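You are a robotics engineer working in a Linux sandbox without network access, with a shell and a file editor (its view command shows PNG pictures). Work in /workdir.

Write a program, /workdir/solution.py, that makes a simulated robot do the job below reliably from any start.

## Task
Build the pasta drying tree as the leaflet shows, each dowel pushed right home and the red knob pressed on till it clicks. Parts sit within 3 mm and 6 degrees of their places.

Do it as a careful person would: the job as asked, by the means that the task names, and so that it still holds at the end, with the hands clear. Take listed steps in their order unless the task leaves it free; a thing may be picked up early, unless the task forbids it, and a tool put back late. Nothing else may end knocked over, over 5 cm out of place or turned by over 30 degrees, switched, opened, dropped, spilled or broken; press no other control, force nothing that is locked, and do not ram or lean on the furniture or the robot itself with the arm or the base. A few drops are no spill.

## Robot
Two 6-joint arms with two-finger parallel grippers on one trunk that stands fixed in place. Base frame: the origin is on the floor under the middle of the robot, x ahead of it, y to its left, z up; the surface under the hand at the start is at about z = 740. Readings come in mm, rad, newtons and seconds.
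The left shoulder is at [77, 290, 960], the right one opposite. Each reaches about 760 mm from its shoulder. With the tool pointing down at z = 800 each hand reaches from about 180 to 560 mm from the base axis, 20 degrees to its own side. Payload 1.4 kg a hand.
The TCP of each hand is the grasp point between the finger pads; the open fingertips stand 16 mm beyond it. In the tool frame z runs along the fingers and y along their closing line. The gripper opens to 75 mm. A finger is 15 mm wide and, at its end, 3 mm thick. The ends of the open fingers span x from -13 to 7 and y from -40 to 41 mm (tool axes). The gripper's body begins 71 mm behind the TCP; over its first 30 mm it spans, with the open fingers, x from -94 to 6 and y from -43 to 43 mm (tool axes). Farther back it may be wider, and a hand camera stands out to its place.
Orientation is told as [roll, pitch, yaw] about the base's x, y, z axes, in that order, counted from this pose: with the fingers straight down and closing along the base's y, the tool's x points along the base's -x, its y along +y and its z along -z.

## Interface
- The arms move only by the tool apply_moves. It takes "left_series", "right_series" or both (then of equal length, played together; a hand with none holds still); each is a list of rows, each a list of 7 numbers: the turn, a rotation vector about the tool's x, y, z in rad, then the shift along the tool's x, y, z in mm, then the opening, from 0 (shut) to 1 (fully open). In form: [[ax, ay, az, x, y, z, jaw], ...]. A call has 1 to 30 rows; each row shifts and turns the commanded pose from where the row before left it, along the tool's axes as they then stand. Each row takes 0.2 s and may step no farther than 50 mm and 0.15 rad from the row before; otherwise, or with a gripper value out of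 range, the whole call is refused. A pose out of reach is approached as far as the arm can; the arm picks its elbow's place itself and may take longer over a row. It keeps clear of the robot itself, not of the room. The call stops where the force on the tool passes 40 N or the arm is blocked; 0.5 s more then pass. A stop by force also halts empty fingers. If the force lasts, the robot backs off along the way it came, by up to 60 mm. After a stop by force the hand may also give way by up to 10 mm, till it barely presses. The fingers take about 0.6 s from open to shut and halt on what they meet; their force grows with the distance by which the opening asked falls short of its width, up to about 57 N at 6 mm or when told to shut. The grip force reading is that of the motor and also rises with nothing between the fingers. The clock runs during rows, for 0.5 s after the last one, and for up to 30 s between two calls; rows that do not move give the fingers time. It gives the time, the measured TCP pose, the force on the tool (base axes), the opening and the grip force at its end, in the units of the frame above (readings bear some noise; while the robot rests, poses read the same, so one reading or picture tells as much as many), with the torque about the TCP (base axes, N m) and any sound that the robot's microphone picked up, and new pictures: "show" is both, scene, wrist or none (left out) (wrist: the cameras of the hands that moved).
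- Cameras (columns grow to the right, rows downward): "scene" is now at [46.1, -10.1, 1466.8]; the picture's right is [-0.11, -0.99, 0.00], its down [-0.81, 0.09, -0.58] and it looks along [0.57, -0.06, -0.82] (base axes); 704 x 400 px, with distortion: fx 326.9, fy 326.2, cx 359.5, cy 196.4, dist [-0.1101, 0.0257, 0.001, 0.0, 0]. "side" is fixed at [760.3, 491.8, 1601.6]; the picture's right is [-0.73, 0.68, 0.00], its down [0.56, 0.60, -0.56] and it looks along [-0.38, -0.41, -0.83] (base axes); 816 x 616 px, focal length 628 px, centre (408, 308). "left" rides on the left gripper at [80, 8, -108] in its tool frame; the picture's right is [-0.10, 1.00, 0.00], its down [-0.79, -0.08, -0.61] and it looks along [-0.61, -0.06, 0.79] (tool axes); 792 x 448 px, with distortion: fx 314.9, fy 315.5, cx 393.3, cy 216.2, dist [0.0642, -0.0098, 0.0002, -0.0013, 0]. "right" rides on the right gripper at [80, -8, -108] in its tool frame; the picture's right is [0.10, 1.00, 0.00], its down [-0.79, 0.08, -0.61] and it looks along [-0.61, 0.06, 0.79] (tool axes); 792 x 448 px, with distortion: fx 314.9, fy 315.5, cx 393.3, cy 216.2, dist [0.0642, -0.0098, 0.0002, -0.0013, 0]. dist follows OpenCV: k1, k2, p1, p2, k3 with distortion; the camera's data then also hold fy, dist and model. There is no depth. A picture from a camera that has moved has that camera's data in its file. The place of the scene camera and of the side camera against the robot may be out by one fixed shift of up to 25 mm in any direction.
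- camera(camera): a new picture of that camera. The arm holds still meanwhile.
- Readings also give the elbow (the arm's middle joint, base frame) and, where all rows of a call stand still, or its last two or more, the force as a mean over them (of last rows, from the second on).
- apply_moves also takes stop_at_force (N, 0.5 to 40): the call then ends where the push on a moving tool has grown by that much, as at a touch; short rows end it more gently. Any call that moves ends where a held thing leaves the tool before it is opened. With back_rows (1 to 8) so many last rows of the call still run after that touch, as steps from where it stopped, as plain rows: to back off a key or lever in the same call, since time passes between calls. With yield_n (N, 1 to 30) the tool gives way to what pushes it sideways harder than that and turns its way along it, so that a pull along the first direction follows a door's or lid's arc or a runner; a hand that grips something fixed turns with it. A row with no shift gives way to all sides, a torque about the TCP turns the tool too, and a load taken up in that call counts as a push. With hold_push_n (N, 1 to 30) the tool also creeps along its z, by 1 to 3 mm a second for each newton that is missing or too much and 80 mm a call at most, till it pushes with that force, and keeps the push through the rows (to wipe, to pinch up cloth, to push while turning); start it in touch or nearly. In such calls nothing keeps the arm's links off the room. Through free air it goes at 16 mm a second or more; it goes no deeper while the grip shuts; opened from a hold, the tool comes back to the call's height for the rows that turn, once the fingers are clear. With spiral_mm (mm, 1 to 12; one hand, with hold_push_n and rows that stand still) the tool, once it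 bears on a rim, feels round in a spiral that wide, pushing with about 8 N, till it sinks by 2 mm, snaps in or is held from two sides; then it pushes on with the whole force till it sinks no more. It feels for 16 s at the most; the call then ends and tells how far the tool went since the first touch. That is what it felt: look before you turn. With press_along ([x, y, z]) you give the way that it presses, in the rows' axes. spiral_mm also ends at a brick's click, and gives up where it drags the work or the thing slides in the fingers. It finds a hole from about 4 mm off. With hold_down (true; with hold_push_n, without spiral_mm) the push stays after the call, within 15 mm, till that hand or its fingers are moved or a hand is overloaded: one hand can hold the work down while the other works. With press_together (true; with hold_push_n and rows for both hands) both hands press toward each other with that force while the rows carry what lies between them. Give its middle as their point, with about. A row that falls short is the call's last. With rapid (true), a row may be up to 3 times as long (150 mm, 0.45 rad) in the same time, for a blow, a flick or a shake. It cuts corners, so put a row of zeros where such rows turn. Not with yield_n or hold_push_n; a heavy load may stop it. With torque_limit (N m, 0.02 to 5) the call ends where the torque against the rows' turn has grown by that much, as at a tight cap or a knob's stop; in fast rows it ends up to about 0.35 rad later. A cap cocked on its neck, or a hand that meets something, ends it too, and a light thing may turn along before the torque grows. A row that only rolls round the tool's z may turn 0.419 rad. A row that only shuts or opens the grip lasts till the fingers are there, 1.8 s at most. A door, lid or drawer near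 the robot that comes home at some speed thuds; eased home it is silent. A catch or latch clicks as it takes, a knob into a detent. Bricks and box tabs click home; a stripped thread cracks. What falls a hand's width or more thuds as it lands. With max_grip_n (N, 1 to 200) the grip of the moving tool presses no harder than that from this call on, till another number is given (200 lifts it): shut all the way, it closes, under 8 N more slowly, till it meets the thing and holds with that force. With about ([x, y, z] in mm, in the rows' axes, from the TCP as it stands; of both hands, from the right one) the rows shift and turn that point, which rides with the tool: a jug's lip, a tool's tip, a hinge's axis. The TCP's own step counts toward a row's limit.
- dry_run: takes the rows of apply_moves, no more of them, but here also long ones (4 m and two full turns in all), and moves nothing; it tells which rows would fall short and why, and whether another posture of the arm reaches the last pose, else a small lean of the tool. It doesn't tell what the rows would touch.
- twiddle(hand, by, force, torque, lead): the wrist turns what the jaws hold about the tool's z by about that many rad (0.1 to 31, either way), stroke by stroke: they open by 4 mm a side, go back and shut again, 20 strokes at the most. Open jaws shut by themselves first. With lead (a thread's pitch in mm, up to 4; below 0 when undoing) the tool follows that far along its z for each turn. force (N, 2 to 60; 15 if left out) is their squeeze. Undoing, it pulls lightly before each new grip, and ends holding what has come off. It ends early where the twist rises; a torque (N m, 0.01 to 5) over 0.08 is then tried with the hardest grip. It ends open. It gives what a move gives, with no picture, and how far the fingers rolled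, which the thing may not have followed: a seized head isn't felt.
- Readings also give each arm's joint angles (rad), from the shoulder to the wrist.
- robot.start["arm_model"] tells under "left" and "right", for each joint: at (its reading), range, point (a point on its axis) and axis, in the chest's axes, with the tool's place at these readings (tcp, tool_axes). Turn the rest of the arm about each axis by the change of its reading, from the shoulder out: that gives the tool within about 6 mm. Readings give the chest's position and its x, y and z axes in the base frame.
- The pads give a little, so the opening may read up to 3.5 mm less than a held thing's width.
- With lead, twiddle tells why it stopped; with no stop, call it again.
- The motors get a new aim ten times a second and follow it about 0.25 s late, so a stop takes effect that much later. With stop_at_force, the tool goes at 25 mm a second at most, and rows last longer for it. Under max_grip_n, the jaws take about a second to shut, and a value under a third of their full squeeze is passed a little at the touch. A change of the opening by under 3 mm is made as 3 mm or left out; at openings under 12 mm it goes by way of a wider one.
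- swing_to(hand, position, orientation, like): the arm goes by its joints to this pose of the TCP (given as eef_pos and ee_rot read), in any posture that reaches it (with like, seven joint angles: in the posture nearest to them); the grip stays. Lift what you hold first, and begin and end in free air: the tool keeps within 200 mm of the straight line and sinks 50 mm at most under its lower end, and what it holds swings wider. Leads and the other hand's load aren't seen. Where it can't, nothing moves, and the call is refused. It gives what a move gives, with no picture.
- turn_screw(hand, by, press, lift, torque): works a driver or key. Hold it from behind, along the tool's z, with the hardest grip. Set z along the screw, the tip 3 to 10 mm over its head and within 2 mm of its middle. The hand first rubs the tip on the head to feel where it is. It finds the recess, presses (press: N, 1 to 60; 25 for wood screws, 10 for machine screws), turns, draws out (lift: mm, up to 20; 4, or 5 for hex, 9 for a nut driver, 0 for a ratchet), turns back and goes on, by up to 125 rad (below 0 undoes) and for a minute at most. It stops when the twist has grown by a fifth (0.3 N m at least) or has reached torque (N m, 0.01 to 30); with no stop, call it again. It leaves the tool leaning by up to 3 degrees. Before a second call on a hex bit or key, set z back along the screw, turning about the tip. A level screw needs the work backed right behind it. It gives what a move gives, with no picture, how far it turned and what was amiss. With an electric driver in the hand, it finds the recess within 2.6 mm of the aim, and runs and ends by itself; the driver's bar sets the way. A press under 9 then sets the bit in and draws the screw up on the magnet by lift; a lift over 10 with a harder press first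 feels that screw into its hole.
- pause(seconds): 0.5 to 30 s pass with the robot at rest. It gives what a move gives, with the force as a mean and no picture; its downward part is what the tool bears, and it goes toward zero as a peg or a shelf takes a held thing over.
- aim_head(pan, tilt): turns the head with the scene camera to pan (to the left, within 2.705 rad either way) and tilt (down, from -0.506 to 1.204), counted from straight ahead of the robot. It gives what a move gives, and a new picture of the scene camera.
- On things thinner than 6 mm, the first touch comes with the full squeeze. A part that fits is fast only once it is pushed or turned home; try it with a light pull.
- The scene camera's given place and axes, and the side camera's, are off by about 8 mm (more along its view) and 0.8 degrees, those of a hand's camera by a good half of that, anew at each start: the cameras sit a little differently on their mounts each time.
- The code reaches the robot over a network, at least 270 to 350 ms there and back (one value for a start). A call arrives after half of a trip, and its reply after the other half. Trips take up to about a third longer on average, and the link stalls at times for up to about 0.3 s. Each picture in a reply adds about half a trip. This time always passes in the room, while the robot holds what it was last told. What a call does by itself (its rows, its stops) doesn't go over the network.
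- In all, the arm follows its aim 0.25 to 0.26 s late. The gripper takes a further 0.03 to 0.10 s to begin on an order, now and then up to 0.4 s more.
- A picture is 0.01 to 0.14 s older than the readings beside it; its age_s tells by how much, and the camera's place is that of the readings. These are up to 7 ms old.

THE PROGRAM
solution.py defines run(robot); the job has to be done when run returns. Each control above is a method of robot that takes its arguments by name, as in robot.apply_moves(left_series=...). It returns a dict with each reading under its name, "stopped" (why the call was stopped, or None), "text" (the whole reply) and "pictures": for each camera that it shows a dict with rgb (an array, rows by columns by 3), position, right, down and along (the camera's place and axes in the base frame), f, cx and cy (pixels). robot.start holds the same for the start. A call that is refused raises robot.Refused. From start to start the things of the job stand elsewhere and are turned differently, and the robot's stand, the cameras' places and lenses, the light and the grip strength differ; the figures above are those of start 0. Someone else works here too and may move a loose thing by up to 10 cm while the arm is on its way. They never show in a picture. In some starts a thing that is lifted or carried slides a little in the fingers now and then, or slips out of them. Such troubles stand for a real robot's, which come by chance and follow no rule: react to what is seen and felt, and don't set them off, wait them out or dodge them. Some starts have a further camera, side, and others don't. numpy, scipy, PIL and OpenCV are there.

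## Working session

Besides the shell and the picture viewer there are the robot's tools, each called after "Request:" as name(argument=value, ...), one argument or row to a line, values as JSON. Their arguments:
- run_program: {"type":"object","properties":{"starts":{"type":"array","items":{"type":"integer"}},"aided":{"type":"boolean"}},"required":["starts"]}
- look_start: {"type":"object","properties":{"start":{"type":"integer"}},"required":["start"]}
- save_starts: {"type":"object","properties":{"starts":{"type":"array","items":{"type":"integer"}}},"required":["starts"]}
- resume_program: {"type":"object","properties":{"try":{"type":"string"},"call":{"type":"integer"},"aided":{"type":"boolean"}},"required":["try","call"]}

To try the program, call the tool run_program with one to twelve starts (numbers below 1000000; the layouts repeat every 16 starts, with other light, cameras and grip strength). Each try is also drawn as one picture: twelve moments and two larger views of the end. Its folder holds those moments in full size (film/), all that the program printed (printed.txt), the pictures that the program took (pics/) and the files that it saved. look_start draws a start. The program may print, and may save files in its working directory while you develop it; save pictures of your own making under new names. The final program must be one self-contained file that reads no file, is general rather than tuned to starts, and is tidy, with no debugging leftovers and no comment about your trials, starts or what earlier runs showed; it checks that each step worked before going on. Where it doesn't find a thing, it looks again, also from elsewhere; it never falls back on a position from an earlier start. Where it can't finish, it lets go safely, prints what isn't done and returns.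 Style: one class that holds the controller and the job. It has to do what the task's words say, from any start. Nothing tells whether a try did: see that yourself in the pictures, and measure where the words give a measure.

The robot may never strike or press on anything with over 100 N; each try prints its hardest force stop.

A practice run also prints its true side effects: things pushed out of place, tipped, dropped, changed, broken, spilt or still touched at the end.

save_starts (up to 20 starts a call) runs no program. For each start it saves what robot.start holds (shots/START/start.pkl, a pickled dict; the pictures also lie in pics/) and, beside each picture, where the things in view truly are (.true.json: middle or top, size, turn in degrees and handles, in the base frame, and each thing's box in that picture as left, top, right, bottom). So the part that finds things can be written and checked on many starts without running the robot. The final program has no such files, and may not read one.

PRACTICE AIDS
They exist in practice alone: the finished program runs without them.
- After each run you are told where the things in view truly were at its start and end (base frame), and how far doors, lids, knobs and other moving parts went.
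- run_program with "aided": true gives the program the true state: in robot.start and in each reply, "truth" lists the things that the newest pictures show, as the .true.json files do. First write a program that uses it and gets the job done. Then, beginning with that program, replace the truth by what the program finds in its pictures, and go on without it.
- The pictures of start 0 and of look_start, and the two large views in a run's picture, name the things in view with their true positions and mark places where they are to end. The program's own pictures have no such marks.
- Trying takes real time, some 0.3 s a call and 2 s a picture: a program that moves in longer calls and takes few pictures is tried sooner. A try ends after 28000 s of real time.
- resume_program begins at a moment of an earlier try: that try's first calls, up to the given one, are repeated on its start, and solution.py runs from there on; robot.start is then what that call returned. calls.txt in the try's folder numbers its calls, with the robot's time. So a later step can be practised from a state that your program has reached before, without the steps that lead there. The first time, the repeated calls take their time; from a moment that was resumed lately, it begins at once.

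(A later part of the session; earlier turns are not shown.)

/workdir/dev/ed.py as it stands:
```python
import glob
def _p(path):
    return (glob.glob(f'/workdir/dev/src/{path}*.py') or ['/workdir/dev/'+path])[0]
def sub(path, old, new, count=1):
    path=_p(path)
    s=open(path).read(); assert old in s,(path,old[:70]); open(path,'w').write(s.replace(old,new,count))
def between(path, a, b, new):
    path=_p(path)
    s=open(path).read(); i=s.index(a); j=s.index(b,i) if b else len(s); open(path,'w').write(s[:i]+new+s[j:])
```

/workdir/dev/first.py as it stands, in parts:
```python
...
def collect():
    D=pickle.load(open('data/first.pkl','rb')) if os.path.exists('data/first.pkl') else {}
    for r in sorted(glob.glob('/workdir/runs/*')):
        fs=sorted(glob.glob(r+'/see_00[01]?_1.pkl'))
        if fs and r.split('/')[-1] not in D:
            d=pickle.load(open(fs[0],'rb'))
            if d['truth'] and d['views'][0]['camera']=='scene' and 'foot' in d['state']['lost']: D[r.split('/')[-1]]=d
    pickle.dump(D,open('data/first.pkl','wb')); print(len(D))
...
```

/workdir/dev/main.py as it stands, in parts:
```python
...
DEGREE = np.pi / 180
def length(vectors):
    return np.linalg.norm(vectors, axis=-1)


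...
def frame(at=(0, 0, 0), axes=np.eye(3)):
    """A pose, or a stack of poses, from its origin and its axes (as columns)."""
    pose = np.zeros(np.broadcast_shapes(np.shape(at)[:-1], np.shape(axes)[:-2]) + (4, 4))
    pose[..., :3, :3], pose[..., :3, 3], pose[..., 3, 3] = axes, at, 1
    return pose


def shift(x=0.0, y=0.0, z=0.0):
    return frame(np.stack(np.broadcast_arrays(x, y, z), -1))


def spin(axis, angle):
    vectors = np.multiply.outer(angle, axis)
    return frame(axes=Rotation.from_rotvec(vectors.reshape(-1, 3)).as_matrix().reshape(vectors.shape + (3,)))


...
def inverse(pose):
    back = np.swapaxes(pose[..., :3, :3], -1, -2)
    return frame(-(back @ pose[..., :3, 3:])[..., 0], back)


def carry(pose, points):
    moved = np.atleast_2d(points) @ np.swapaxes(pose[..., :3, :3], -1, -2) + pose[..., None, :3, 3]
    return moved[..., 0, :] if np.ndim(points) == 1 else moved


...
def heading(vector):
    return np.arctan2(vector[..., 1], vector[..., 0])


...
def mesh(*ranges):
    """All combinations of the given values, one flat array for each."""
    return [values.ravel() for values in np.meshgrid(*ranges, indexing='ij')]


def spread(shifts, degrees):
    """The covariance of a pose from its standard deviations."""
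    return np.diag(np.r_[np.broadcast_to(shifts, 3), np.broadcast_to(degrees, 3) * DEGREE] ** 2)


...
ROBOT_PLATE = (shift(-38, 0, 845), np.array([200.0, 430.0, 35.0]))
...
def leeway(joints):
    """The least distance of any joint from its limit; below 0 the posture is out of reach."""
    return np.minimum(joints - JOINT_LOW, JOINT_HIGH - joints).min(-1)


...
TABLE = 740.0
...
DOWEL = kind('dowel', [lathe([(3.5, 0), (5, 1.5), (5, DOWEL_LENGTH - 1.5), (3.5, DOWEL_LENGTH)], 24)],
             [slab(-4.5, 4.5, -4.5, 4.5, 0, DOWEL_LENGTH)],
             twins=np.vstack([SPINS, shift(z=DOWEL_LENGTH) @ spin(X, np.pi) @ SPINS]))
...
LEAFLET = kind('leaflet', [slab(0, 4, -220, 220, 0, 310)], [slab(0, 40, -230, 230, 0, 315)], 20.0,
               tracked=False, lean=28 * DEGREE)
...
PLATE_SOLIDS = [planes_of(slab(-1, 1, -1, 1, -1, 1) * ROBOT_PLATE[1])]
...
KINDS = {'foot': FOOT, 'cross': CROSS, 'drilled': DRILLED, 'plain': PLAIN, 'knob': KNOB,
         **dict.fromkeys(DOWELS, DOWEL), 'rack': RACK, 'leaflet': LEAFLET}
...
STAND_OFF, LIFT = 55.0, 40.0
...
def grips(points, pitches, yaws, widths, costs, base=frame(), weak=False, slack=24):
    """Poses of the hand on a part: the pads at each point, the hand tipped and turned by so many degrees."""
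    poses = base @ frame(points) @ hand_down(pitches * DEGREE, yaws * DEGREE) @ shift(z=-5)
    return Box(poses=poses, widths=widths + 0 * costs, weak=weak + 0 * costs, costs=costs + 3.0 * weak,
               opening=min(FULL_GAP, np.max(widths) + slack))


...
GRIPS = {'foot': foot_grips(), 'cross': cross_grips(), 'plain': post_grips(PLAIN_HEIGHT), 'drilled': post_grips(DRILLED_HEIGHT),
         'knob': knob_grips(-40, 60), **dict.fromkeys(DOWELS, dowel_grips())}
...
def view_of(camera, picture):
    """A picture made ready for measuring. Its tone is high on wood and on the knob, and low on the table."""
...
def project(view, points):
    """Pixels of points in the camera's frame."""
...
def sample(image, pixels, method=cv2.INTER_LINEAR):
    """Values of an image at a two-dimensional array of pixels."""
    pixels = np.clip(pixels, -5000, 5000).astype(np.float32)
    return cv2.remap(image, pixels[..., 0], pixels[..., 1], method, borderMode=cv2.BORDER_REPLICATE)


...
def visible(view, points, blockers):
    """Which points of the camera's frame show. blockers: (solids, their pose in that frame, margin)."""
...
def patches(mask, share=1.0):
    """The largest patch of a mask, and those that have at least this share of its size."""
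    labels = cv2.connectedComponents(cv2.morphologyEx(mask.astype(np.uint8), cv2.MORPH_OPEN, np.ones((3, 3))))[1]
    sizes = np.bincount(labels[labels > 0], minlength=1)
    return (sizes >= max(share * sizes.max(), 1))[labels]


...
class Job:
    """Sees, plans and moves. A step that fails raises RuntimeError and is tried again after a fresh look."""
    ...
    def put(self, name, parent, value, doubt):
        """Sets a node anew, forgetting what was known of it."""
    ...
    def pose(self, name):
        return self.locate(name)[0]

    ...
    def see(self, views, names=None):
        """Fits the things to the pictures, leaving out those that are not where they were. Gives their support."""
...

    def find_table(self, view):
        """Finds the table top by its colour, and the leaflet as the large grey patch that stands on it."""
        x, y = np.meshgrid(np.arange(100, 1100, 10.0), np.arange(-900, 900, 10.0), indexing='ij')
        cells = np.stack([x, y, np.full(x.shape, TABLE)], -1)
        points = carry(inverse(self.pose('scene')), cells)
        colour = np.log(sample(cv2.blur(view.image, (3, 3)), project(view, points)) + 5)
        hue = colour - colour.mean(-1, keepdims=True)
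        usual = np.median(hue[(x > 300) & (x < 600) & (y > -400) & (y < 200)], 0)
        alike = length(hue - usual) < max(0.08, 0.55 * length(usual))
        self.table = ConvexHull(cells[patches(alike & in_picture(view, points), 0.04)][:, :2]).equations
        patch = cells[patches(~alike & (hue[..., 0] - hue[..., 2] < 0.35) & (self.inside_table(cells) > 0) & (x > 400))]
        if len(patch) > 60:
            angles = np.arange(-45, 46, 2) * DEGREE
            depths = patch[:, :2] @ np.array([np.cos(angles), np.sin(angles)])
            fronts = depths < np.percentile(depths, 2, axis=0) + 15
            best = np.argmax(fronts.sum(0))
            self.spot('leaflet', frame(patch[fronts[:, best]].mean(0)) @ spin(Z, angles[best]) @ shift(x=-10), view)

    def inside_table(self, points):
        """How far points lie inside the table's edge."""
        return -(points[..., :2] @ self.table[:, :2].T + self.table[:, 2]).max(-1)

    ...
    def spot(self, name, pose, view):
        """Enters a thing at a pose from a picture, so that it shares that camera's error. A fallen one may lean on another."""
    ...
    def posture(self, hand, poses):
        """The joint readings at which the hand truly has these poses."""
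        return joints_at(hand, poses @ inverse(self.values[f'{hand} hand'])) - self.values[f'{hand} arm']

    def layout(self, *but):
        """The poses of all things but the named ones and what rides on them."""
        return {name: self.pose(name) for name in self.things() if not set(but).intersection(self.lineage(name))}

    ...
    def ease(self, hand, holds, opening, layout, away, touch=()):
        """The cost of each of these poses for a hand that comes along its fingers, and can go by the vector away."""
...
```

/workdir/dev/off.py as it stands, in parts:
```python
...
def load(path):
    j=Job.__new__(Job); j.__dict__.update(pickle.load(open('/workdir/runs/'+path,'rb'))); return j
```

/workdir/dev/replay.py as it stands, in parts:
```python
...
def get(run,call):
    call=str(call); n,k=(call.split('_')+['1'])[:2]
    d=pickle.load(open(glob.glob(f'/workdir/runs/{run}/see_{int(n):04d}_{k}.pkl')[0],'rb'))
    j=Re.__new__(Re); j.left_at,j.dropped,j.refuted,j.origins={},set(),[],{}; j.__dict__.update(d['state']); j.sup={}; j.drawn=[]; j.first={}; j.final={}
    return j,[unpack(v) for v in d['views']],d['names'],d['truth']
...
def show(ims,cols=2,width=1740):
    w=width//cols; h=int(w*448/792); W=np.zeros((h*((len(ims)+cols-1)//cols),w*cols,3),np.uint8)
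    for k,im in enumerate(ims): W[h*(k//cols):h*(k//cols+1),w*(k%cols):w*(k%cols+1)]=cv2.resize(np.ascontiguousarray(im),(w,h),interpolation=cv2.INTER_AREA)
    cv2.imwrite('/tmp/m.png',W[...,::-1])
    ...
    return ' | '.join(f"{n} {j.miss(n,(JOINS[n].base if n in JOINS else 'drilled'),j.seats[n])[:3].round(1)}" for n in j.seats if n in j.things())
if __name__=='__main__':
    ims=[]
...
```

Request:
resume_program(
  try="053_start128",
  call=753,
  aided=true,
)

```text
start 128: the program ran to its end; ended at 1421 s after 40 calls; force stops 0; side effects: dt knob is still touched; picture: runs/054_start128/film.png
truly, at the start (base frame, mm): pegged foot bar middle [366.0, -9.0, 768.0], turned 108.0 degrees; cross bar middle [535.0, -22.0, 755.0], turned -167.0 degrees; plain post middle [387.0, -403.0, 800.0], turned 62.0 degrees; drilled post middle [453.0, -247.0, 828.0], turned -32.0 degrees; dowel middle [279.0, 247.0, 761.0], turned -74.0 degrees; dowel middle [317.0, 259.0, 761.0], turned -74.0 degrees; dowel middle [356.0, 270.0, 761.0], turned -74.0 degrees; dowel middle [394.0, 281.0, 761.0], turned -74.0 degrees; dowel middle [433.0, 292.0, 761.0], turned -74.0 degrees; dowel middle [471.0, 304.0, 761.0], turned -74.0 degrees; dowel middle [509.0, 315.0, 761.0], turned -74.0 degrees; dowel middle [548.0, 326.0, 761.0], turned -74.0 degrees; top knob middle [312.0, -445.0, 758.0], turned -168.0 degrees; dowel rest middle [413.0, 287.0, 751.0], turned -74.0 degrees
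truly, at the end (base frame, mm): pegged foot bar middle [403.0, -49.0, 768.0], turned 61.0 degrees; cross bar middle [403.0, -49.0, 755.0], turned -118.0 degrees; plain post middle [403.0, -49.0, 831.0], turned 60.0 degrees; drilled post middle [403.0, -48.0, 954.0], turned -121.0 degrees; dowel middle [330.0, -7.0, 907.0], turned -29.0 degrees; dowel middle [321.0, -67.0, 922.0], turned 13.0 degrees; dowel middle [359.0, -119.0, 937.0], turned 58.0 degrees; dowel middle [417.0, -153.0, 944.0], turned 96.0 degrees; dowel middle [497.0, -93.0, 961.0], turned 155.0 degrees; dowel middle [495.0, -20.0, 980.0], turned -163.0 degrees; dowel middle [446.0, 25.0, 997.0], turned -120.0 degrees; dowel middle [382.0, 34.0, 1013.0], turned -75.0 degrees; top knob middle [404.0, -47.0, 1049.0], turned -80.0 degrees; dowel rest middle [416.0, 288.0, 751.0], turned -74.0 degrees
start          0   84.2  83.9  84.2  83.9  84.2  84.0  83.9  83.7 [403. -49. 953.] 0 False [0. 1. 1.]
idle 20        1303   84.2  83.9  84.2  83.9  84.2  84.0  83.9  83.7 [403. -49. 953.] 0 False [0. 1. 1.]
light          1307   84.2  83.9  83.4  83.7  83.7  84.2  84.7  84.6 [403. -50. 954.] 0 False [2. 0. 3.]
hold 10        1318   84.6  84.6  84.1  83.7  83.7  83.7  83.4  83.9 [403. -49. 953.] 0 False [2. 0. 3.]
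push 12        1320   84.6  84.4  84.1  83.7  83.7  84.2  84.2  84.6 [403. -49. 953.] 0 False [-0.  0. 13.]
hold 10        1332   84.6  84.0  84.1  84.2  83.2  85.4  84.2  84.6 [403. -49. 953.] 0 False [-0.  0. 13.]
hold 10        1343   84.1  84.2  84.4  84.2  84.6  87.4  83.4  83.7 [403. -48. 953.] 0 False [-0.  0. 13.]
push 24        1346   84.1  84.2  84.9  85.1  84.6  88.3  83.4  83.7 [403. -48. 953.] 0 True [-0. -1. 21.]
hold 10        1357   83.7  84.0  84.1  87.1  85.5  89.6  84.7  84.6 [403. -49. 953.] 0 True [-0. -1. 21.]
hold 10        1368   83.7  84.0  84.1  91.2  89.1  90.8  84.7  84.6 [403. -49. 953.] 0 True [-0. -1. 21.]
push 33        1371   83.7  84.0  84.1  93.2  89.9  91.8  84.7  84.6 [403. -49. 953.] 0 True [-1. -1. 29.]
hold 10        1382   83.7  84.0  84.1 100.8  92.2  93.0  84.7  84.6 [403. -49. 953.] 0 True [-1. -1. 29.]
hold 10        1394   83.7  84.0  84.1 104.6  96.2  94.0  84.7  84.6 [403. -49. 953.] 0 True [-1. -1. 29.]
push 20        1397   83.7  84.2  83.5 105.5  97.5  94.9  83.9  83.7 [403. -48. 953.] 0 True [-1. -0. 18.]
push 30        1399   83.2  84.2  84.9 106.4  99.3  94.9  83.9  83.7 [403. -48. 953.] 0 True [-1. -1. 26.]
push 20        1402   84.6  85.1  84.1 105.2 101.1  94.0  83.4  83.7 [404. -48. 953.] 0 True [-0. -2. 19.]
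push 30        1405   83.7  84.0  84.1 105.2 102.9  95.2  84.7  84.6 [403. -49. 953.] 0 True [-0. -1. 26.]
push 0         1409   83.7  84.2 106.2   .   104.2  96.2  84.7  84.6 [403. -48. 954.] 0 True [-0. -1.  1.]
hold 10        1421   83.7  84.2 105.9   .   104.2  96.2  84.7  84.6 [403. -48. 954.] 0 True [-0. -1.  1.]
```

```bash
cd /workdir/dev; cp solution_v9.py ../solution.py; export OMP_NUM_THREADS=1; ls ../runs/052_start134/pics | head -40 | tr '\n' ' '; cat ../runs/052_start134/pics/$(ls ../runs/052_start134/pics | grep scene.json | sed -n 2p); cat off.py; head -30 ../runs/052_start134/calls.txt; grep -v " see " ../runs/053_start134/notes.txt | head -40 | cut -c1-200
```

```text
000_left.json 000_left.png 000_right.json 000_right.png 000_scene.json 000_scene.png 000_side.json 000_side.png 002_left.json 002_left.png 004_left.json 004_left.png 007_right.json 007_right.png 010_right.json 010_right.png 011_scene.json 011_scene.png 012_scene.json 012_scene.png 016_right.json 016_right.png 020_right.json 020_right.png 023_right.json 023_right.png 027_right.json 027_right.png 031_right.json 031_right.png 034_right.json 034_right.png 036_right.json 036_right.png 043_right.json 043_right.png 046_right.json 046_right.png 049_right.json 049_right.png {"position": [42.9, -0.1, 1463.0], "right": [-0.0013, -1.0, 0.0], "down": [-0.8412, 0.0011, -0.5408], "along": [0.5408, -0.0007, -0.8412], "f": 360.3, "cx": 359.5, "cy": 196.4, "fy": 359.4, "dist": [-0.1101, 0.0257, 0.001, 0.0, 0], "model": "radial", "age_s": 0.036}from main import *
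import pickle
np.set_printoptions(precision=2,suppress=True,linewidth=200)
def load(path):
    j=Job.__new__(Job); j.__dict__.update(pickle.load(open('/workdir/runs/'+path,'rb'))); return j
1 2.1 s apply_moves
2 2.4 s camera
3 4.8 s apply_moves
4 5.1 s camera
5 7.9 s apply_moves
6 8.2 s camera
7 10.5 s apply_moves
8 10.8 s camera
9 12.9 s aim_head
10 14.4 s aim_head
11 26.9 s apply_moves
12 30.7 s apply_moves
13 31.0 s camera
14 34.3 s apply_moves
15 36.4 s apply_moves
16 36.7 s camera
17 41.8 s apply_moves
18 42.1 s camera
19 48.5 s apply_moves
20 50.5 s apply_moves
21 50.8 s camera
22 53.7 s apply_moves
23 55.7 s apply_moves
24 56.0 s camera
25 60.0 s apply_moves
26 60.3 s camera
27 62.8 s apply_moves
28 63.1 s camera
29 65.3 s apply_moves
30 66.6 s apply_moves
[0 0s] STEP finding the parts
[0 0s] CHECKPOINT finding the parts
[10 14s] DONE finding the parts True 23s real 11s cpu 227MB
[10 14s] STEP telling the parts apart
[10 14s] CHECKPOINT telling the parts apart
[20 47s] DONE telling the parts apart True 21s real 15s cpu 227MB
[20 47s] STEP the foot bar
[20 47s] CHECKPOINT the foot bar
[23 52s] GRIP knob right p30 [-2.  0. 26.] cost 0.2
[30 64s] miss right hand [ 0.5 -0.5  0. ] [-0.2  0.  -0.1]
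[31 65s] gap 29.1
[33 67s] refit knob 0.99 merit 74 72 0.2s
[36 71s] refit knob 1.00 merit 74 72 0.2s
[39 76s] refit knob 0.99 merit 70 69 0.2s
[42 80s] GRIP foot right p2 [ 0.  0. 51.] cost 0.5
[45 92s] FAIL the foot bar RuntimeError('the foot bar is not where it was') confirm:1590 < take_hold:1650 < take_hold:2297 < pick_up:1690 < fetch:1831 < lay_foot:2090
[45 92s] CHECKPOINT failed
[50 110s] GRIP foot right p2 [-0. -0. 51.] cost 0.4
[58 123s] miss right hand [-1.5 -0.1 -0.4] [-0.  -0.3  0.2]
[59 124s] gap 23.8
[62 127s] refit foot 1.00 merit 93 0.2s
[64 132s] refit foot 1.00 merit 94 0.2s
[68 138s] refit foot 1.00 merit 95 0.1s
[71 142s] DONE the foot bar True 76s real 28s cpu 227MB
[71 142s] STEP the cross bar
[71 142s] CHECKPOINT the cross bar
[75 153s] GRIP cross right p0 [  0. -46.  23.] cost 1.7
[81 162s] miss right hand [ 0.1  0.4 -0.8] [0.  0.2 0.1]
[82 164s] gap 49.8
[85 167s] refit cross 1.00 merit 88 0.1s
[90 183s] refit cross 1.00 merit 86 0.2s
[90 183s] SLID cross [-0.6 -0.8 -2.5] [-2.9  1.3 -0.1] 1.00
[90 183s] miss cross [ 3.7 -2.1 71.4] [-2.5  0.8 -0.2]
[93 187s] refit cross 1.00 merit 88 0.1s
[93 187s] miss cross [ 3.3 -5.5  1.3] [-1.  -0.5  0.2]
[96 191s] refit cross 0.95 merit 83 0.1s
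[96 191s] miss cross [-0.7 -2.2  0.7] [-0.7 -0.3  0.2]
[99 194s] refit cross 1.00 merit 82 0.1s
[99 194s] miss cross [-0.9 -0.9  0.2] [ 0.1 -0.1 -0. ]
[99 194s] miss cross [-0.9 -0.9 47.2] [ 0.1 -0.1 -0. ]
```

```bash
cd /workdir/dev; export OMP_NUM_THREADS=1; cat > t8.py <<'E'
from replay import *
for call in (677,679):
    j,views,names,truth=get('053_start126',call)
    for when in ('before','after'):
        name='dowel 1'; grips=GRIPS[name]; pose=j.pose(name)
        holds=(pose@DOWEL.twins)[:,None]@grips.poses
        c=j.ease('left',holds,grips.opening,j.layout(),LIFT*Z,[name])
        jo=j.posture('left',np.array([holds, holds @ shift(z=-STAND_OFF), frame(LIFT*Z) @ holds]))
        tot=c+grips.costs
        print(call,when,carry(pose,DOWEL.middle).round(1))
        for k in np.argsort(tot,None)[:6]:
            t,g=np.unravel_index(k,tot.shape)
            print('   twin',t,'grip',g,'weak',grips.weak[g],f'cost {tot[t,g]:.1f}','elbow',jo[:,t,g,2].round(2),'leeway',leeway(jo[:,t,g]).round(2))
        w=np.where(grips.weak>0,tot,np.inf); t,g=np.unravel_index(np.argmin(w),w.shape)
        print('   weak twin',t,'grip',g,f'cost {tot[t,g]:.1f}','elbow',jo[:,t,g,2].round(2),'leeway',leeway(jo[:,t,g]).round(2))
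        j.see(views,names)
E
python3 t8.py
```

```text
677 before [625.5 424.9 761. ]
   twin 25 grip 50 weak 1.0 cost 5.1 elbow [1.19 1.27 1.15] leeway [0.66 0.6  0.65]
   twin 25 grip 33 weak 1.0 cost 5.1 elbow [1.21 1.28 1.17] leeway [0.67 0.59 0.67]
   twin 25 grip 51 weak 1.0 cost 5.2 elbow [1.22 1.29 1.18] leeway [0.65 0.57 0.65]
   twin 25 grip 34 weak 1.0 cost 5.2 elbow [1.22 1.29 1.19] leeway [0.58 0.55 0.58]
   twin 25 grip 32 weak 1.0 cost 5.2 elbow [1.18 1.26 1.14] leeway [0.68 0.62 0.64]
   twin 25 grip 49 weak 1.0 cost 5.2 elbow [1.16 1.25 1.11] leeway [0.66 0.63 0.61]
   weak twin 25 grip 50 cost 5.1 elbow [1.19 1.27 1.15] leeway [0.66 0.6  0.65]
677 after [625.2 424.4 761. ]
   twin 24 grip 26 weak 0.0 cost 3.0 elbow [0.62 0.54 0.55] leeway [0.12 0.04 0.05]
   twin 24 grip 8 weak 0.0 cost 3.2 elbow [0.61 0.55 0.54] leeway [0.11 0.05 0.04]
   twin 24 grip 44 weak 0.0 cost 3.3 elbow [0.62 0.52 0.55] leeway [0.12 0.02 0.05]
   twin 25 grip 50 weak 1.0 cost 5.1 elbow [1.21 1.29 1.16] leeway [0.67 0.61 0.66]
   twin 25 grip 33 weak 1.0 cost 5.1 elbow [1.22 1.3  1.18] leeway [0.67 0.6  0.67]
   twin 25 grip 34 weak 1.0 cost 5.2 elbow [1.24 1.31 1.21] leeway [0.58 0.55 0.58]
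   weak twin 25 grip 50 cost 5.1 elbow [1.21 1.29 1.16] leeway [0.67 0.61 0.66]
679 before [625.2 424.4 761. ]
   twin 0 grip 26 weak 0.0 cost 3.2 elbow [0.61 0.53 0.54] leeway [0.11 0.03 0.04]
   twin 0 grip 8 weak 0.0 cost 3.3 elbow [0.6  0.54 0.53] leeway [0.1  0.04 0.03]
   twin 1 grip 50 weak 1.0 cost 5.1 elbow [1.2  1.28 1.16] leeway [0.67 0.61 0.66]
   twin 1 grip 33 weak 1.0 cost 5.1 elbow [1.22 1.29 1.18] leeway [0.67 0.6  0.67]
   twin 1 grip 34 weak 1.0 cost 5.2 elbow [1.24 1.3  1.2 ] leeway [0.58 0.55 0.58]
   twin 1 grip 32 weak 1.0 cost 5.2 elbow [1.19 1.27 1.15] leeway [0.69 0.63 0.65]
   weak twin 1 grip 50 cost 5.1 elbow [1.2  1.28 1.16] leeway [0.67 0.61 0.66]
679 after [627.8 422.9 761. ]
   twin 1 grip 50 weak 1.0 cost 5.1 elbow [1.16 1.24 1.11] leeway [0.65 0.59 0.61]
   twin 1 grip 33 weak 1.0 cost 5.2 elbow [1.17 1.25 1.13] leeway [0.66 0.59 0.63]
   twin 1 grip 34 weak 1.0 cost 5.2 elbow [1.19 1.26 1.16] leeway [0.58 0.55 0.58]
   twin 1 grip 32 weak 1.0 cost 5.2 elbow [1.14 1.23 1.1 ] leeway [0.64 0.61 0.6 ]
   twin 1 grip 49 weak 1.0 cost 5.2 elbow [1.13 1.21 1.08] leeway [0.63 0.62 0.58]
   twin 1 grip 35 weak 1.0 cost 5.2 elbow [1.2  1.25 1.17] leeway [0.48 0.45 0.48]
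   weak twin 1 grip 50 cost 5.1 elbow [1.16 1.24 1.11] leeway [0.65 0.59 0.61]
```

```bash
cd /workdir/dev; export OMP_NUM_THREADS=1; cat > t9.py <<'E'
from replay import *
import json
def pic(path):
    p=json.load(open(path+'.json')); p['rgb']=cv2.imread(path+'.png')[...,::-1]; return view_of('scene',p)
j,views,names,truth=get('053_start134',10)
print('aided leaflet',j.pose('leaflet')[:3,3],np.degrees(heading(j.pose('leaflet')[:3,0])))
ims=[]
for v in (views[0],pic('/workdir/runs/052_start134/pics/011_scene')):
    j.values['neck']=v.given; j.lost.add('leaflet'); j.find_table(v)
    print('leaflet' in j.lost, j.pose('leaflet')[:3,3],np.degrees(heading(j.pose('leaflet')[:3,0])))
    im=cv2.resize(np.clip(v.image,0,255).astype(np.uint8),None,fx=2,fy=2)
    back=inverse(j.pose('scene'))
    x,y=mesh(np.arange(100,1100,10.),np.arange(-900,900,10.)); c=np.c_[x,y,0*x+TABLE]; c=c[np.abs(j.inside_table(c))<5]
    for p in project(v,carry(back,c)): cv2.circle(im,tuple(int(a) for a in p*2),2,(255,255,0),-1)
    for p in project(v,carry(back@j.pose('leaflet'),LEAFLET.fine.points)): cv2.circle(im,tuple(int(a) for a in p*2),2,(255,0,255),-1)
    ims.append(im)
show(ims,2,1600)
E
python3 t9.py; ls ../runs/052_start134/pics | grep scene.png | tr '\n' ' '; sed -n 55,120p ../runs/052_start134/calls.txt | awk '{printf "%s:%s:%s ", $1,$2,substr($4,1,3)}'
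```

```text
aided leaflet [724.81 325.28 740.  ] 0.9999999999999997
False [725.43 308.89 740.  ] -0.9999999999999997
False [ 440.34 -726.33  740.  ] 45.00000000000001
000_scene.png 011_scene.png 012_scene.png 083_scene.png 091_scene.png 092_scene.png 103_scene.png 104_scene.png 115_scene.png 116_scene.png 127_scene.png 128_scene.png 138_scene.png 139_scene.png 55:113.6:cam 56:118.8:app 57:119.1:cam 58:121.5:app 59:122.7:app 60:124.5:app 61:124.8:cam 62:126.7:app 63:128.7:app 64:129.0:cam 65:129.8:cam 66:136.6:app 67:139.2:app 68:139.4:cam 69:148.2:app 70:150.4:app 71:151.7:aim 72:152.7:cam 73:156.6:app 74:159.8:app 75:160.1:cam 76:164.8:app 77:166.9:app 78:167.2:cam 79:176.1:app 80:178.3:app 81:179.6:aim 82:180.6:cam 83:184.2:app 84:187.7:app 85:188.0:cam 86:192.5:app 87:194.7:app 88:195.0:cam 89:203.8:app 90:206.0:app 91:207.3:aim 92:208.4:cam 93:212.1:app 94:215.3:app 95:215.6:cam 96:220.0:app 97:222.6:app 98:222.9:cam 99:231.0:app 100:233.2:app 101:234.5:aim 102:235.6:cam 103:239.2:app 104:242.7:app 105:242.9:cam 106:247.6:app 107:249.8:app 108:250.1:cam 109:258.3:app 110:260.5:app 111:261.8:aim 112:262.8:cam 113:266.5:app 114:269.7:app 115:270.0:cam 116:274.3:app 117:277.1:app 118:277.4:cam 119:285.8:app 120:288.0:app 
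```

View /tmp/m.png

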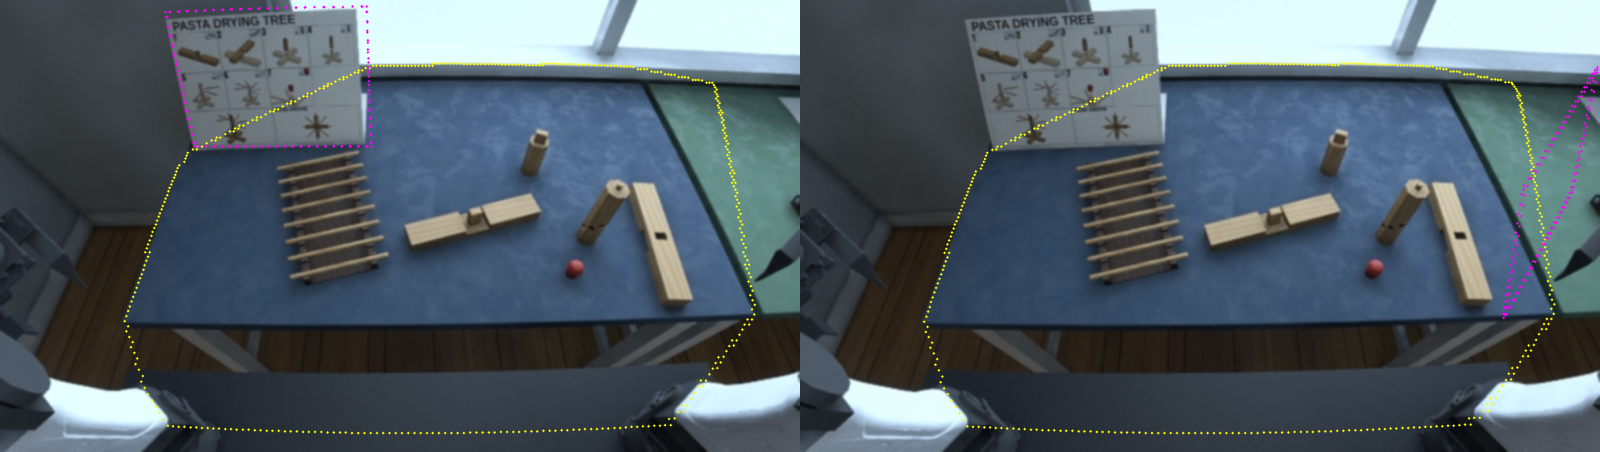

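```bash
cd /workdir/dev; export OMP_NUM_THREADS=1; cat > tables.py <<'E'
"""tables.py collect | show A B : the table finder on all first pictures"""
from replay import *
import json,os
def pic(path):
    p=json.load(open(path+'.json')); p['rgb']=cv2.imread(path+'.png')[...,::-1]; return p
def collect():
    D=pickle.load(open('data/tables.pkl','rb')) if os.path.exists('data/tables.pkl') else {}
    for r in sorted(glob.glob('/workdir/runs/*')):
        key=os.path.basename(r)
        if key in D: continue
        for f in sorted(glob.glob(r+'/pics/0[01]?_scene.json'))[1:2]:
            if not os.path.exists(f[:-5]+'.png'): continue
            p=pic(f[:-5])
            if abs(p['right'][0])<0.02 and abs(p['along'][2]+0.841)<0.02: D[key]=p
    pickle.dump(D,open('data/tables.pkl','wb')); return D
def fresh(view):
    j=Job.__new__(Job); j.values,j.parents,j.slots,j.covariance={},{},{},np.zeros((0,0))
    j.lost,j.unchecked,j.dropped,j.left_at,j.seats=set(KINDS),set(),set(),{},{}
    j.put('stand',None,frame(),spread(15,0)); j.put('neck','stand',view.given,spread(0,0)); j.put('scene','neck',frame(),spread((6,6,10),0.7))
    return j
def paint(j,v,key):
    im=np.clip(v.image,0,255).astype(np.uint8).copy(); back=inverse(j.pose('scene'))
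    x,y=mesh(np.arange(100,1100,6.),np.arange(-900,900,6.)); c=np.c_[x,y,0*x+TABLE]; c=c[np.abs(j.inside_table(c))<3]
    for p in project(v,carry(back,c)): cv2.circle(im,tuple(int(a) for a in p),1,(255,255,0),-1)
    if 'leaflet' not in j.lost:
        for p in project(v,carry(back@j.pose('leaflet'),LEAFLET.fine.points)): cv2.circle(im,tuple(int(a) for a in p),2,(255,0,255),-1)
    cv2.putText(im,key,(5,390),0,0.9,(0,255,0),2); return im
def unique():
    D=pickle.load(open('data/tables.pkl','rb')); U={}
    for k,p in D.items(): U[k.split('start')[1]]=(k,p)
    U['134u']=('052_start134',D['052_start134'])
    return list(U.values())
if __name__=='__main__':
    if sys.argv[1]=='collect': D=collect(); print(len(D),len(unique()))
    else:
        ims=[]; U=unique()
        for k,p in (U[int(sys.argv[2]):int(sys.argv[3])] if sys.argv[1]=='show' else [u for u in U if u[0].split('start')[1] in sys.argv[2:]]):
            v=view_of('scene',p); j=fresh(v); j.find_table(v); ims.append(paint(j,v,k[9:]))
        show(ims,6 if len(ims)>12 else 3,1920)
E
python3 tables.py collect; python3 tables.py show 0 42
```

```text
43 38
```

View /tmp/m.png

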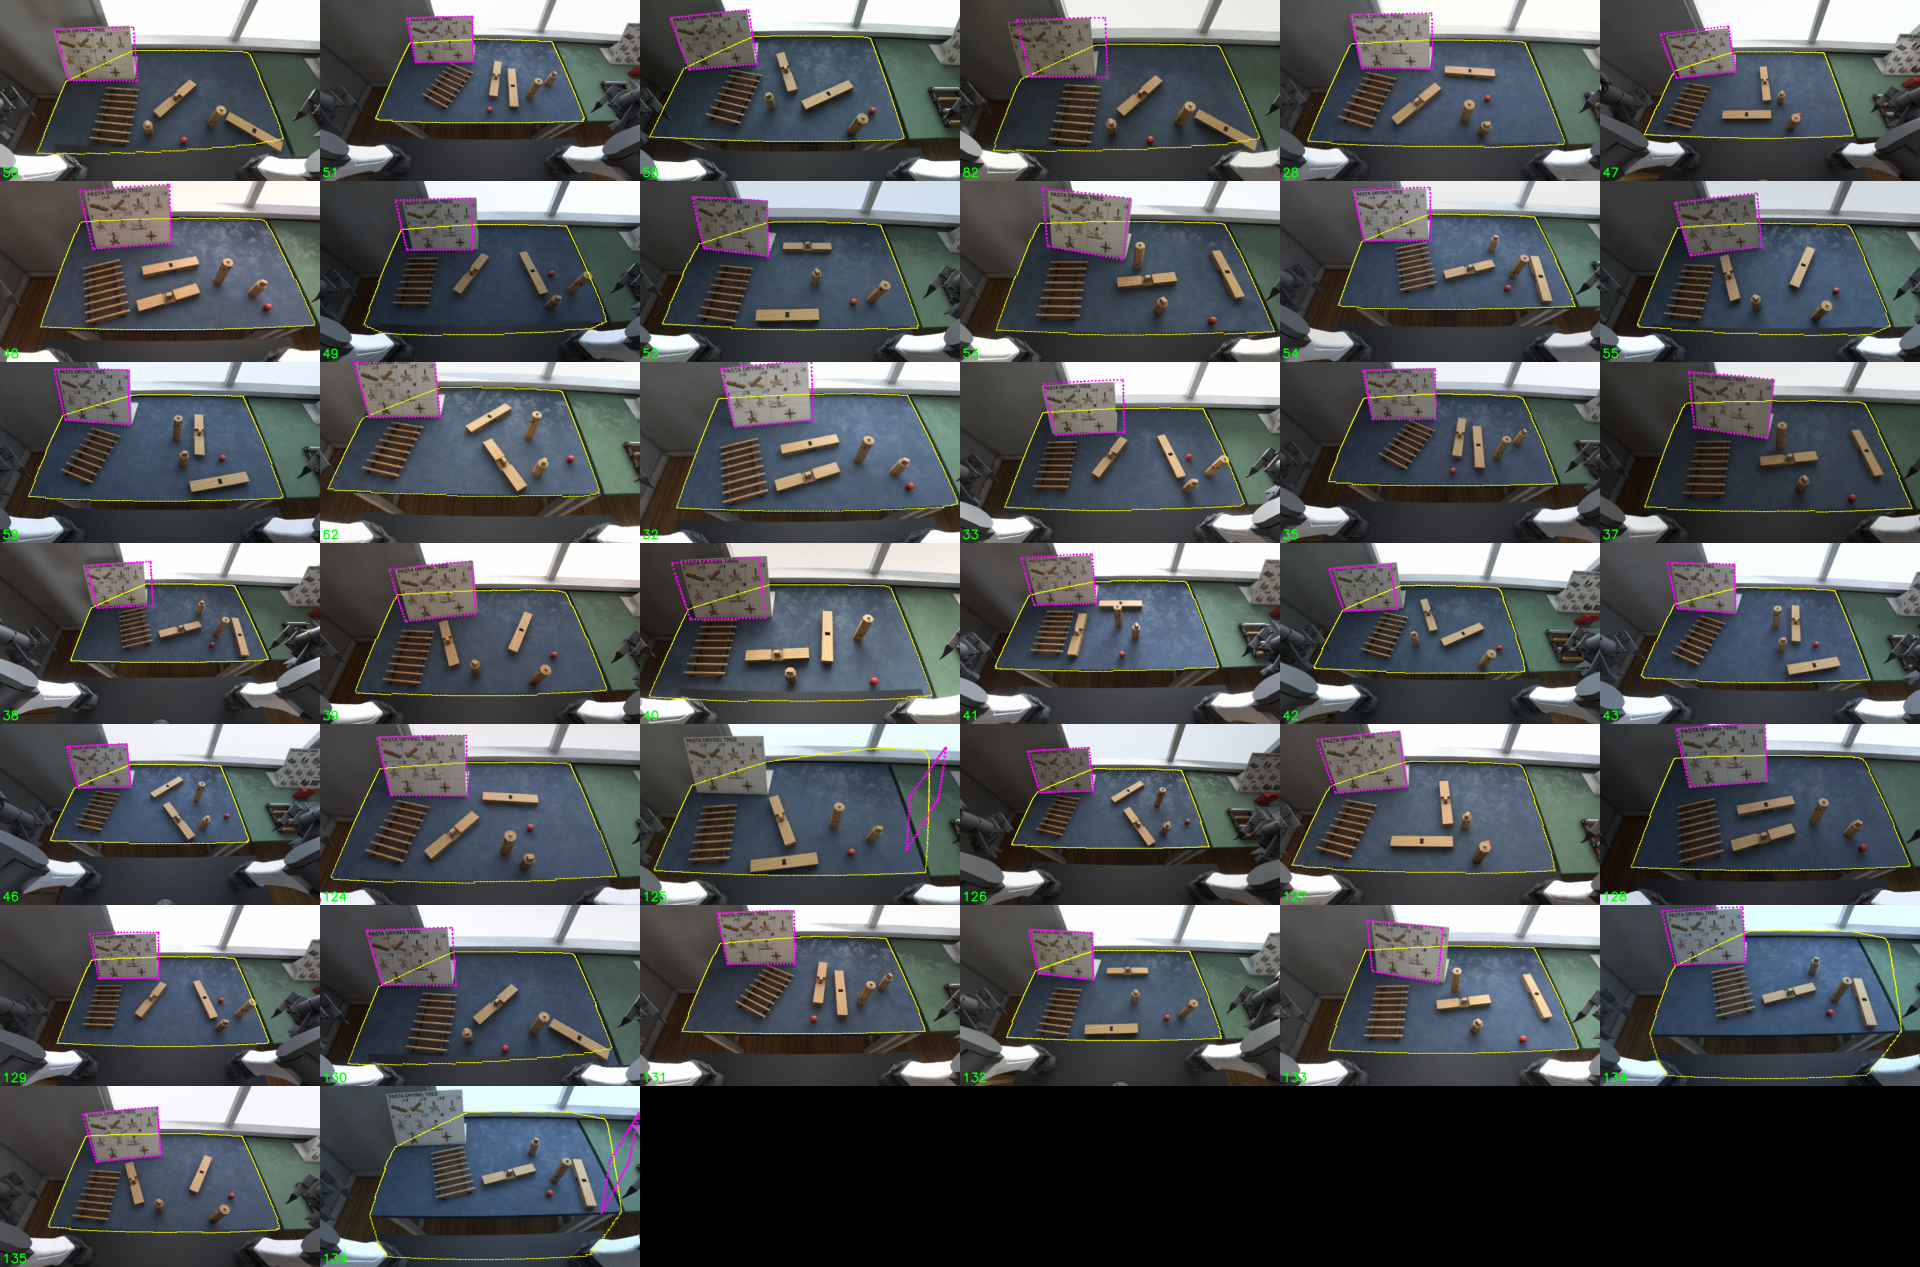

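```bash
cd /workdir/dev; export OMP_NUM_THREADS=1; cat > t10.py <<'E'
from tables import *
for k,p in unique():
    view=view_of('scene',p); j=fresh(view); j.find_table(view); back=inverse(j.pose('scene'))
    def hue(points):
        c=np.log(sample(cv2.blur(view.image,(3,3)),project(view,carry(back,points))[None])[0]+5); h=np.median(c-c.mean(-1,keepdims=True),0); return h,np.median(c.mean(-1))
    t=hue(np.column_stack(mesh(np.arange(300,600,10.),np.arange(-400,200,10.),[TABLE])))
    g=hue(np.column_stack(mesh(np.arange(90,141,10.),np.arange(-150,151,10.),[880])))
    L=j.pose('leaflet'); l=hue(carry(L@spin(Y,28*DEGREE),np.column_stack(mesh([0],np.arange(-150,151,10.),np.arange(20,200,10.)))))
    print(k[9:].ljust(4),'table',t[0],f'{t[1]:.1f}','plate',g[0],f'{g[1]:.1f}','t-p',t[0]-g[0],'leaf-p',l[0]-g[0],f'{l[1]:.1f}')
E
python3 t10.py
```

```text
50   table [-0.14  0.    0.14] 4.4 plate [-0.01  0.    0.  ] 4.2 t-p [-0.14  0.    0.13] leaf-p [ 0.09  0.02 -0.1 ] 4.8
51   table [-0.18 -0.01  0.19] 4.5 plate [-0.04 -0.01  0.05] 4.2 t-p [-0.14  0.    0.14] leaf-p [ 0.09  0.02 -0.11] 4.8
58   table [-0.19  0.02  0.17] 4.5 plate [-0.06  0.02  0.04] 4.1 t-p [-0.14  0.    0.13] leaf-p [ 0.1   0.01 -0.12] 4.5
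82   table [-0.14  0.01  0.13] 4.3 plate [-0.    0.01 -0.01] 4.1 t-p [-0.13  0.    0.13] leaf-p [ 0.09  0.01 -0.1 ] 4.6
28   table [-0.18 -0.01  0.18] 4.6 plate [-0.02 -0.01  0.03] 4.2 t-p [-0.16  0.    0.16] leaf-p [ 0.05  0.01 -0.07] 4.9
47   table [-0.16 -0.    0.17] 4.6 plate [-0.02 -0.01  0.03] 4.1 t-p [-0.14  0.    0.14] leaf-p [ 0.06  0.01 -0.07] 4.8
48   table [-0.09 -0.02  0.11] 4.6 plate [ 0.04 -0.02 -0.02] 4.2 t-p [-0.13  0.    0.12] leaf-p [ 0.07  0.01 -0.08] 4.9
49   table [-0.21 -0.    0.22] 4.2 plate [-0.07 -0.    0.08] 3.9 t-p [-0.14  0.    0.14] leaf-p [ 0.07  0.01 -0.08] 4.6
52   table [-0.19  0.01  0.18] 4.5 plate [-0.05  0.01  0.04] 4.1 t-p [-0.14  0.    0.13] leaf-p [ 0.08  0.01 -0.09] 4.6
53   table [-0.16  0.01  0.15] 4.3 plate [-0.02  0.    0.01] 4.1 t-p [-0.14  0.01  0.14] leaf-p [ 0.08  0.01 -0.1 ] 4.8
54   table [-0.19 -0.01  0.2 ] 4.5 plate [-0.05 -0.01  0.06] 4.1 t-p [-0.14  0.    0.14] leaf-p [ 0.06  0.01 -0.08] 4.9
55   table [-0.22  0.    0.22] 4.5 plate [-0.07 -0.    0.08] 4.1 t-p [-0.14  0.01  0.14] leaf-p [ 0.1   0.02 -0.11] 4.6
59   table [-0.2  -0.    0.21] 4.5 plate [-0.06 -0.01  0.07] 4.0 t-p [-0.14  0.    0.14] leaf-p [ 0.07  0.01 -0.08] 4.7
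62   table [-0.15  0.    0.15] 4.7 plate [-0.01  0.    0.01] 4.3 t-p [-0.14  0.    0.14] leaf-p [ 0.07  0.01 -0.08] 4.9
32   table [-0.17  0.    0.17] 4.6 plate [-0.03 -0.    0.03] 4.3 t-p [-0.14  0.    0.14] leaf-p [ 0.05  0.01 -0.06] 5.1
33   table [-0.15 -0.    0.15] 4.5 plate [-0.02 -0.    0.02] 4.2 t-p [-0.13  0.    0.13] leaf-p [ 0.07  0.02 -0.09] 4.9
35   table [-0.17 -0.01  0.17] 4.3 plate [-0.03 -0.01  0.04] 4.0 t-p [-0.13  0.    0.13] leaf-p [ 0.07  0.01 -0.08] 4.7
37   table [-0.16  0.    0.15] 4.1 plate [-0.01  0.    0.01] 3.9 t-p [-0.14  0.    0.14] leaf-p [ 0.06  0.01 -0.07] 4.6
38   table [-0.15 -0.01  0.16] 4.4 plate [-0.02 -0.01  0.03] 4.2 t-p [-0.13  0.    0.12] leaf-p [ 0.08  0.02 -0.09] 4.9
39   table [-0.13 -0.01  0.14] 4.5 plate [ 0.02 -0.01 -0.01] 4.1 t-p [-0.15  0.    0.15] leaf-p [ 0.08  0.02 -0.1 ] 4.8
40   table [-0.13  0.    0.13] 4.7 plate [-0.  0.  0.] 4.4 t-p [-0.13  0.    0.13] leaf-p [ 0.1   0.01 -0.11] 4.6
41   table [-0.18 -0.01  0.19] 4.8 plate [-0.04 -0.02  0.05] 4.3 t-p [-0.14  0.    0.14] leaf-p [ 0.12  0.02 -0.13] 4.8
42   table [-0.21  0.01  0.21] 4.5 plate [-0.07  0.    0.07] 4.1 t-p [-0.14  0.    0.14] leaf-p [ 0.08  0.02 -0.1 ] 4.7
43   table [-0.22 -0.01  0.23] 4.5 plate [-0.07 -0.01  0.08] 4.2 t-p [-0.15  0.    0.15] leaf-p [ 0.09  0.02 -0.1 ] 4.8
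46   table [-0.22 -0.01  0.23] 4.5 plate [-0.08 -0.01  0.09] 4.2 t-p [-0.14  0.    0.14] leaf-p [ 0.09  0.01 -0.1 ] 4.7
124  table [-0.17 -0.01  0.18] 4.5 plate [-0.02 -0.02  0.04] 4.2 t-p [-0.14  0.    0.14] leaf-p [ 0.06  0.01 -0.08] 4.8
125  table [-0.18  0.01  0.17] 4.5 plate [-0.05  0.01  0.05] 4.1 t-p [-0.13  0.    0.13] leaf-p [-0.07  0.11 -0.04] 4.5
126  table [-0.15  0.    0.15] 4.5 plate [-0.02 -0.    0.02] 4.1 t-p [-0.14  0.    0.13] leaf-p [ 0.09  0.01 -0.1 ] 4.5
127  table [-0.14 -0.    0.15] 4.7 plate [-0.01 -0.01  0.02] 4.2 t-p [-0.13  0.    0.13] leaf-p [ 0.07  0.01 -0.08] 4.8
128  table [-0.19 -0.01  0.2 ] 4.3 plate [-0.06 -0.01  0.07] 4.0 t-p [-0.13  0.    0.13] leaf-p [ 0.06  0.01 -0.07] 4.7
129  table [-0.18 -0.02  0.19] 4.5 plate [-0.03 -0.02  0.05] 4.2 t-p [-0.14  0.    0.14] leaf-p [ 0.08  0.02 -0.09] 4.8
130  table [-0.19 -0.01  0.2 ] 4.4 plate [-0.05 -0.01  0.06] 4.2 t-p [-0.14  0.    0.14] leaf-p [ 0.08  0.01 -0.09] 4.7
131  table [-0.14 -0.01  0.15] 4.5 plate [-0.   -0.01  0.01] 4.1 t-p [-0.14  0.    0.13] leaf-p [ 0.08  0.01 -0.09] 4.8
132  table [-0.18  0.01  0.17] 4.6 plate [-0.03  0.    0.03] 4.2 t-p [-0.15  0.    0.14] leaf-p [ 0.08  0.01 -0.09] 4.7
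133  table [-0.17 -0.    0.18] 4.7 plate [-0.04 -0.01  0.04] 4.4 t-p [-0.14  0.    0.14] leaf-p [ 0.07  0.01 -0.09] 4.9
134  table [-0.27  0.    0.27] 4.5 plate [-0.14  0.    0.14] 4.2 t-p [-0.13  0.    0.13] leaf-p [ 0.07  0.01 -0.08] 4.8
135  table [-0.16 -0.01  0.18] 4.5 plate [-0.01 -0.02  0.03] 4.1 t-p [-0.15  0.    0.14] leaf-p [ 0.06  0.01 -0.07] 4.9
134  table [-0.27  0.    0.27] 4.5 plate [-0.14  0.    0.14] 4.2 t-p [-0.13  0.    0.13] leaf-p [-0.07  0.12 -0.05] 4.9
```

```bash
cd /workdir/dev; export OMP_NUM_THREADS=1; python3 - <<'E'
from ed import *
between('55','    def find_table(self, view):','    def inside_table(self, points):','''    def hues(self, view, points):
        """The colour of a picture at a two-dimensional array of points, without its brightness."""
        pixels = project(view, carry(inverse(self.pose(view.camera)), points))
        colour = np.log(sample(cv2.blur(view.image, (3, 3)), pixels) + 5)
        return colour - colour.mean(-1, keepdims=True)

    def find_table(self, view):
        """Finds the table top by its colour, and the leaflet as the large paper patch on it. The robot's plate shows what is grey."""
        x, y = np.meshgrid(np.arange(100, 1100, 10.0), np.arange(-900, 900, 10.0), indexing='ij')
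        cells = np.stack([x, y, np.full(x.shape, TABLE)], -1)
        plate = carry(ROBOT_PLATE[0], np.column_stack(mesh(np.linspace(0.65, 0.9, 6), np.linspace(-0.35, 0.35, 31), [1])) * ROBOT_PLATE[1])
        hue = self.hues(view, cells) - np.median(self.hues(view, plate[None])[0], 0)
        usual = np.median(hue[(x > 300) & (x < 600) & (y > -400) & (y < 200)], 0)
        points = carry(inverse(self.pose('scene')), cells.reshape(-1, 3))
        shown = visible(view, points, [(PLATE_SOLIDS, inverse(self.pose('scene')) @ ROBOT_PLATE[0], 0.0)]).reshape(x.shape)
        alike = length(hue - usual) < max(0.06, 0.5 * length(usual))
        self.table = ConvexHull(cells[patches(alike & shown, 0.04)][:, :2]).equations
        paper = ~alike & (hue[..., 0] - hue[..., 2] < 0.4) & (np.abs(hue[..., 1]) < 0.06)
        patch = cells[patches(paper & (self.inside_table(cells) > 0) & (x > 400))]
        if len(patch) > 60:
            facings = spin(Z, np.arange(-45, 46, 2) * DEGREE)
            depths, sides, _ = np.moveaxis(carry(inverse(facings), patch), -1, 0)
            fronts = np.percentile(depths, 2, axis=1)
            best = np.argmax((depths < fronts[:, None] + 15).sum(1))
            ends = np.percentile(sides[best, depths[best] < fronts[best] + 25], (1, 99))
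            self.spot('leaflet', facings[best] @ shift(fronts[best] - 3, ends.mean(), TABLE), view)

''')
E
cat src/[1-8]*.py > main.py; python3 tables.py show 0 42
```

```text
(no output)
```

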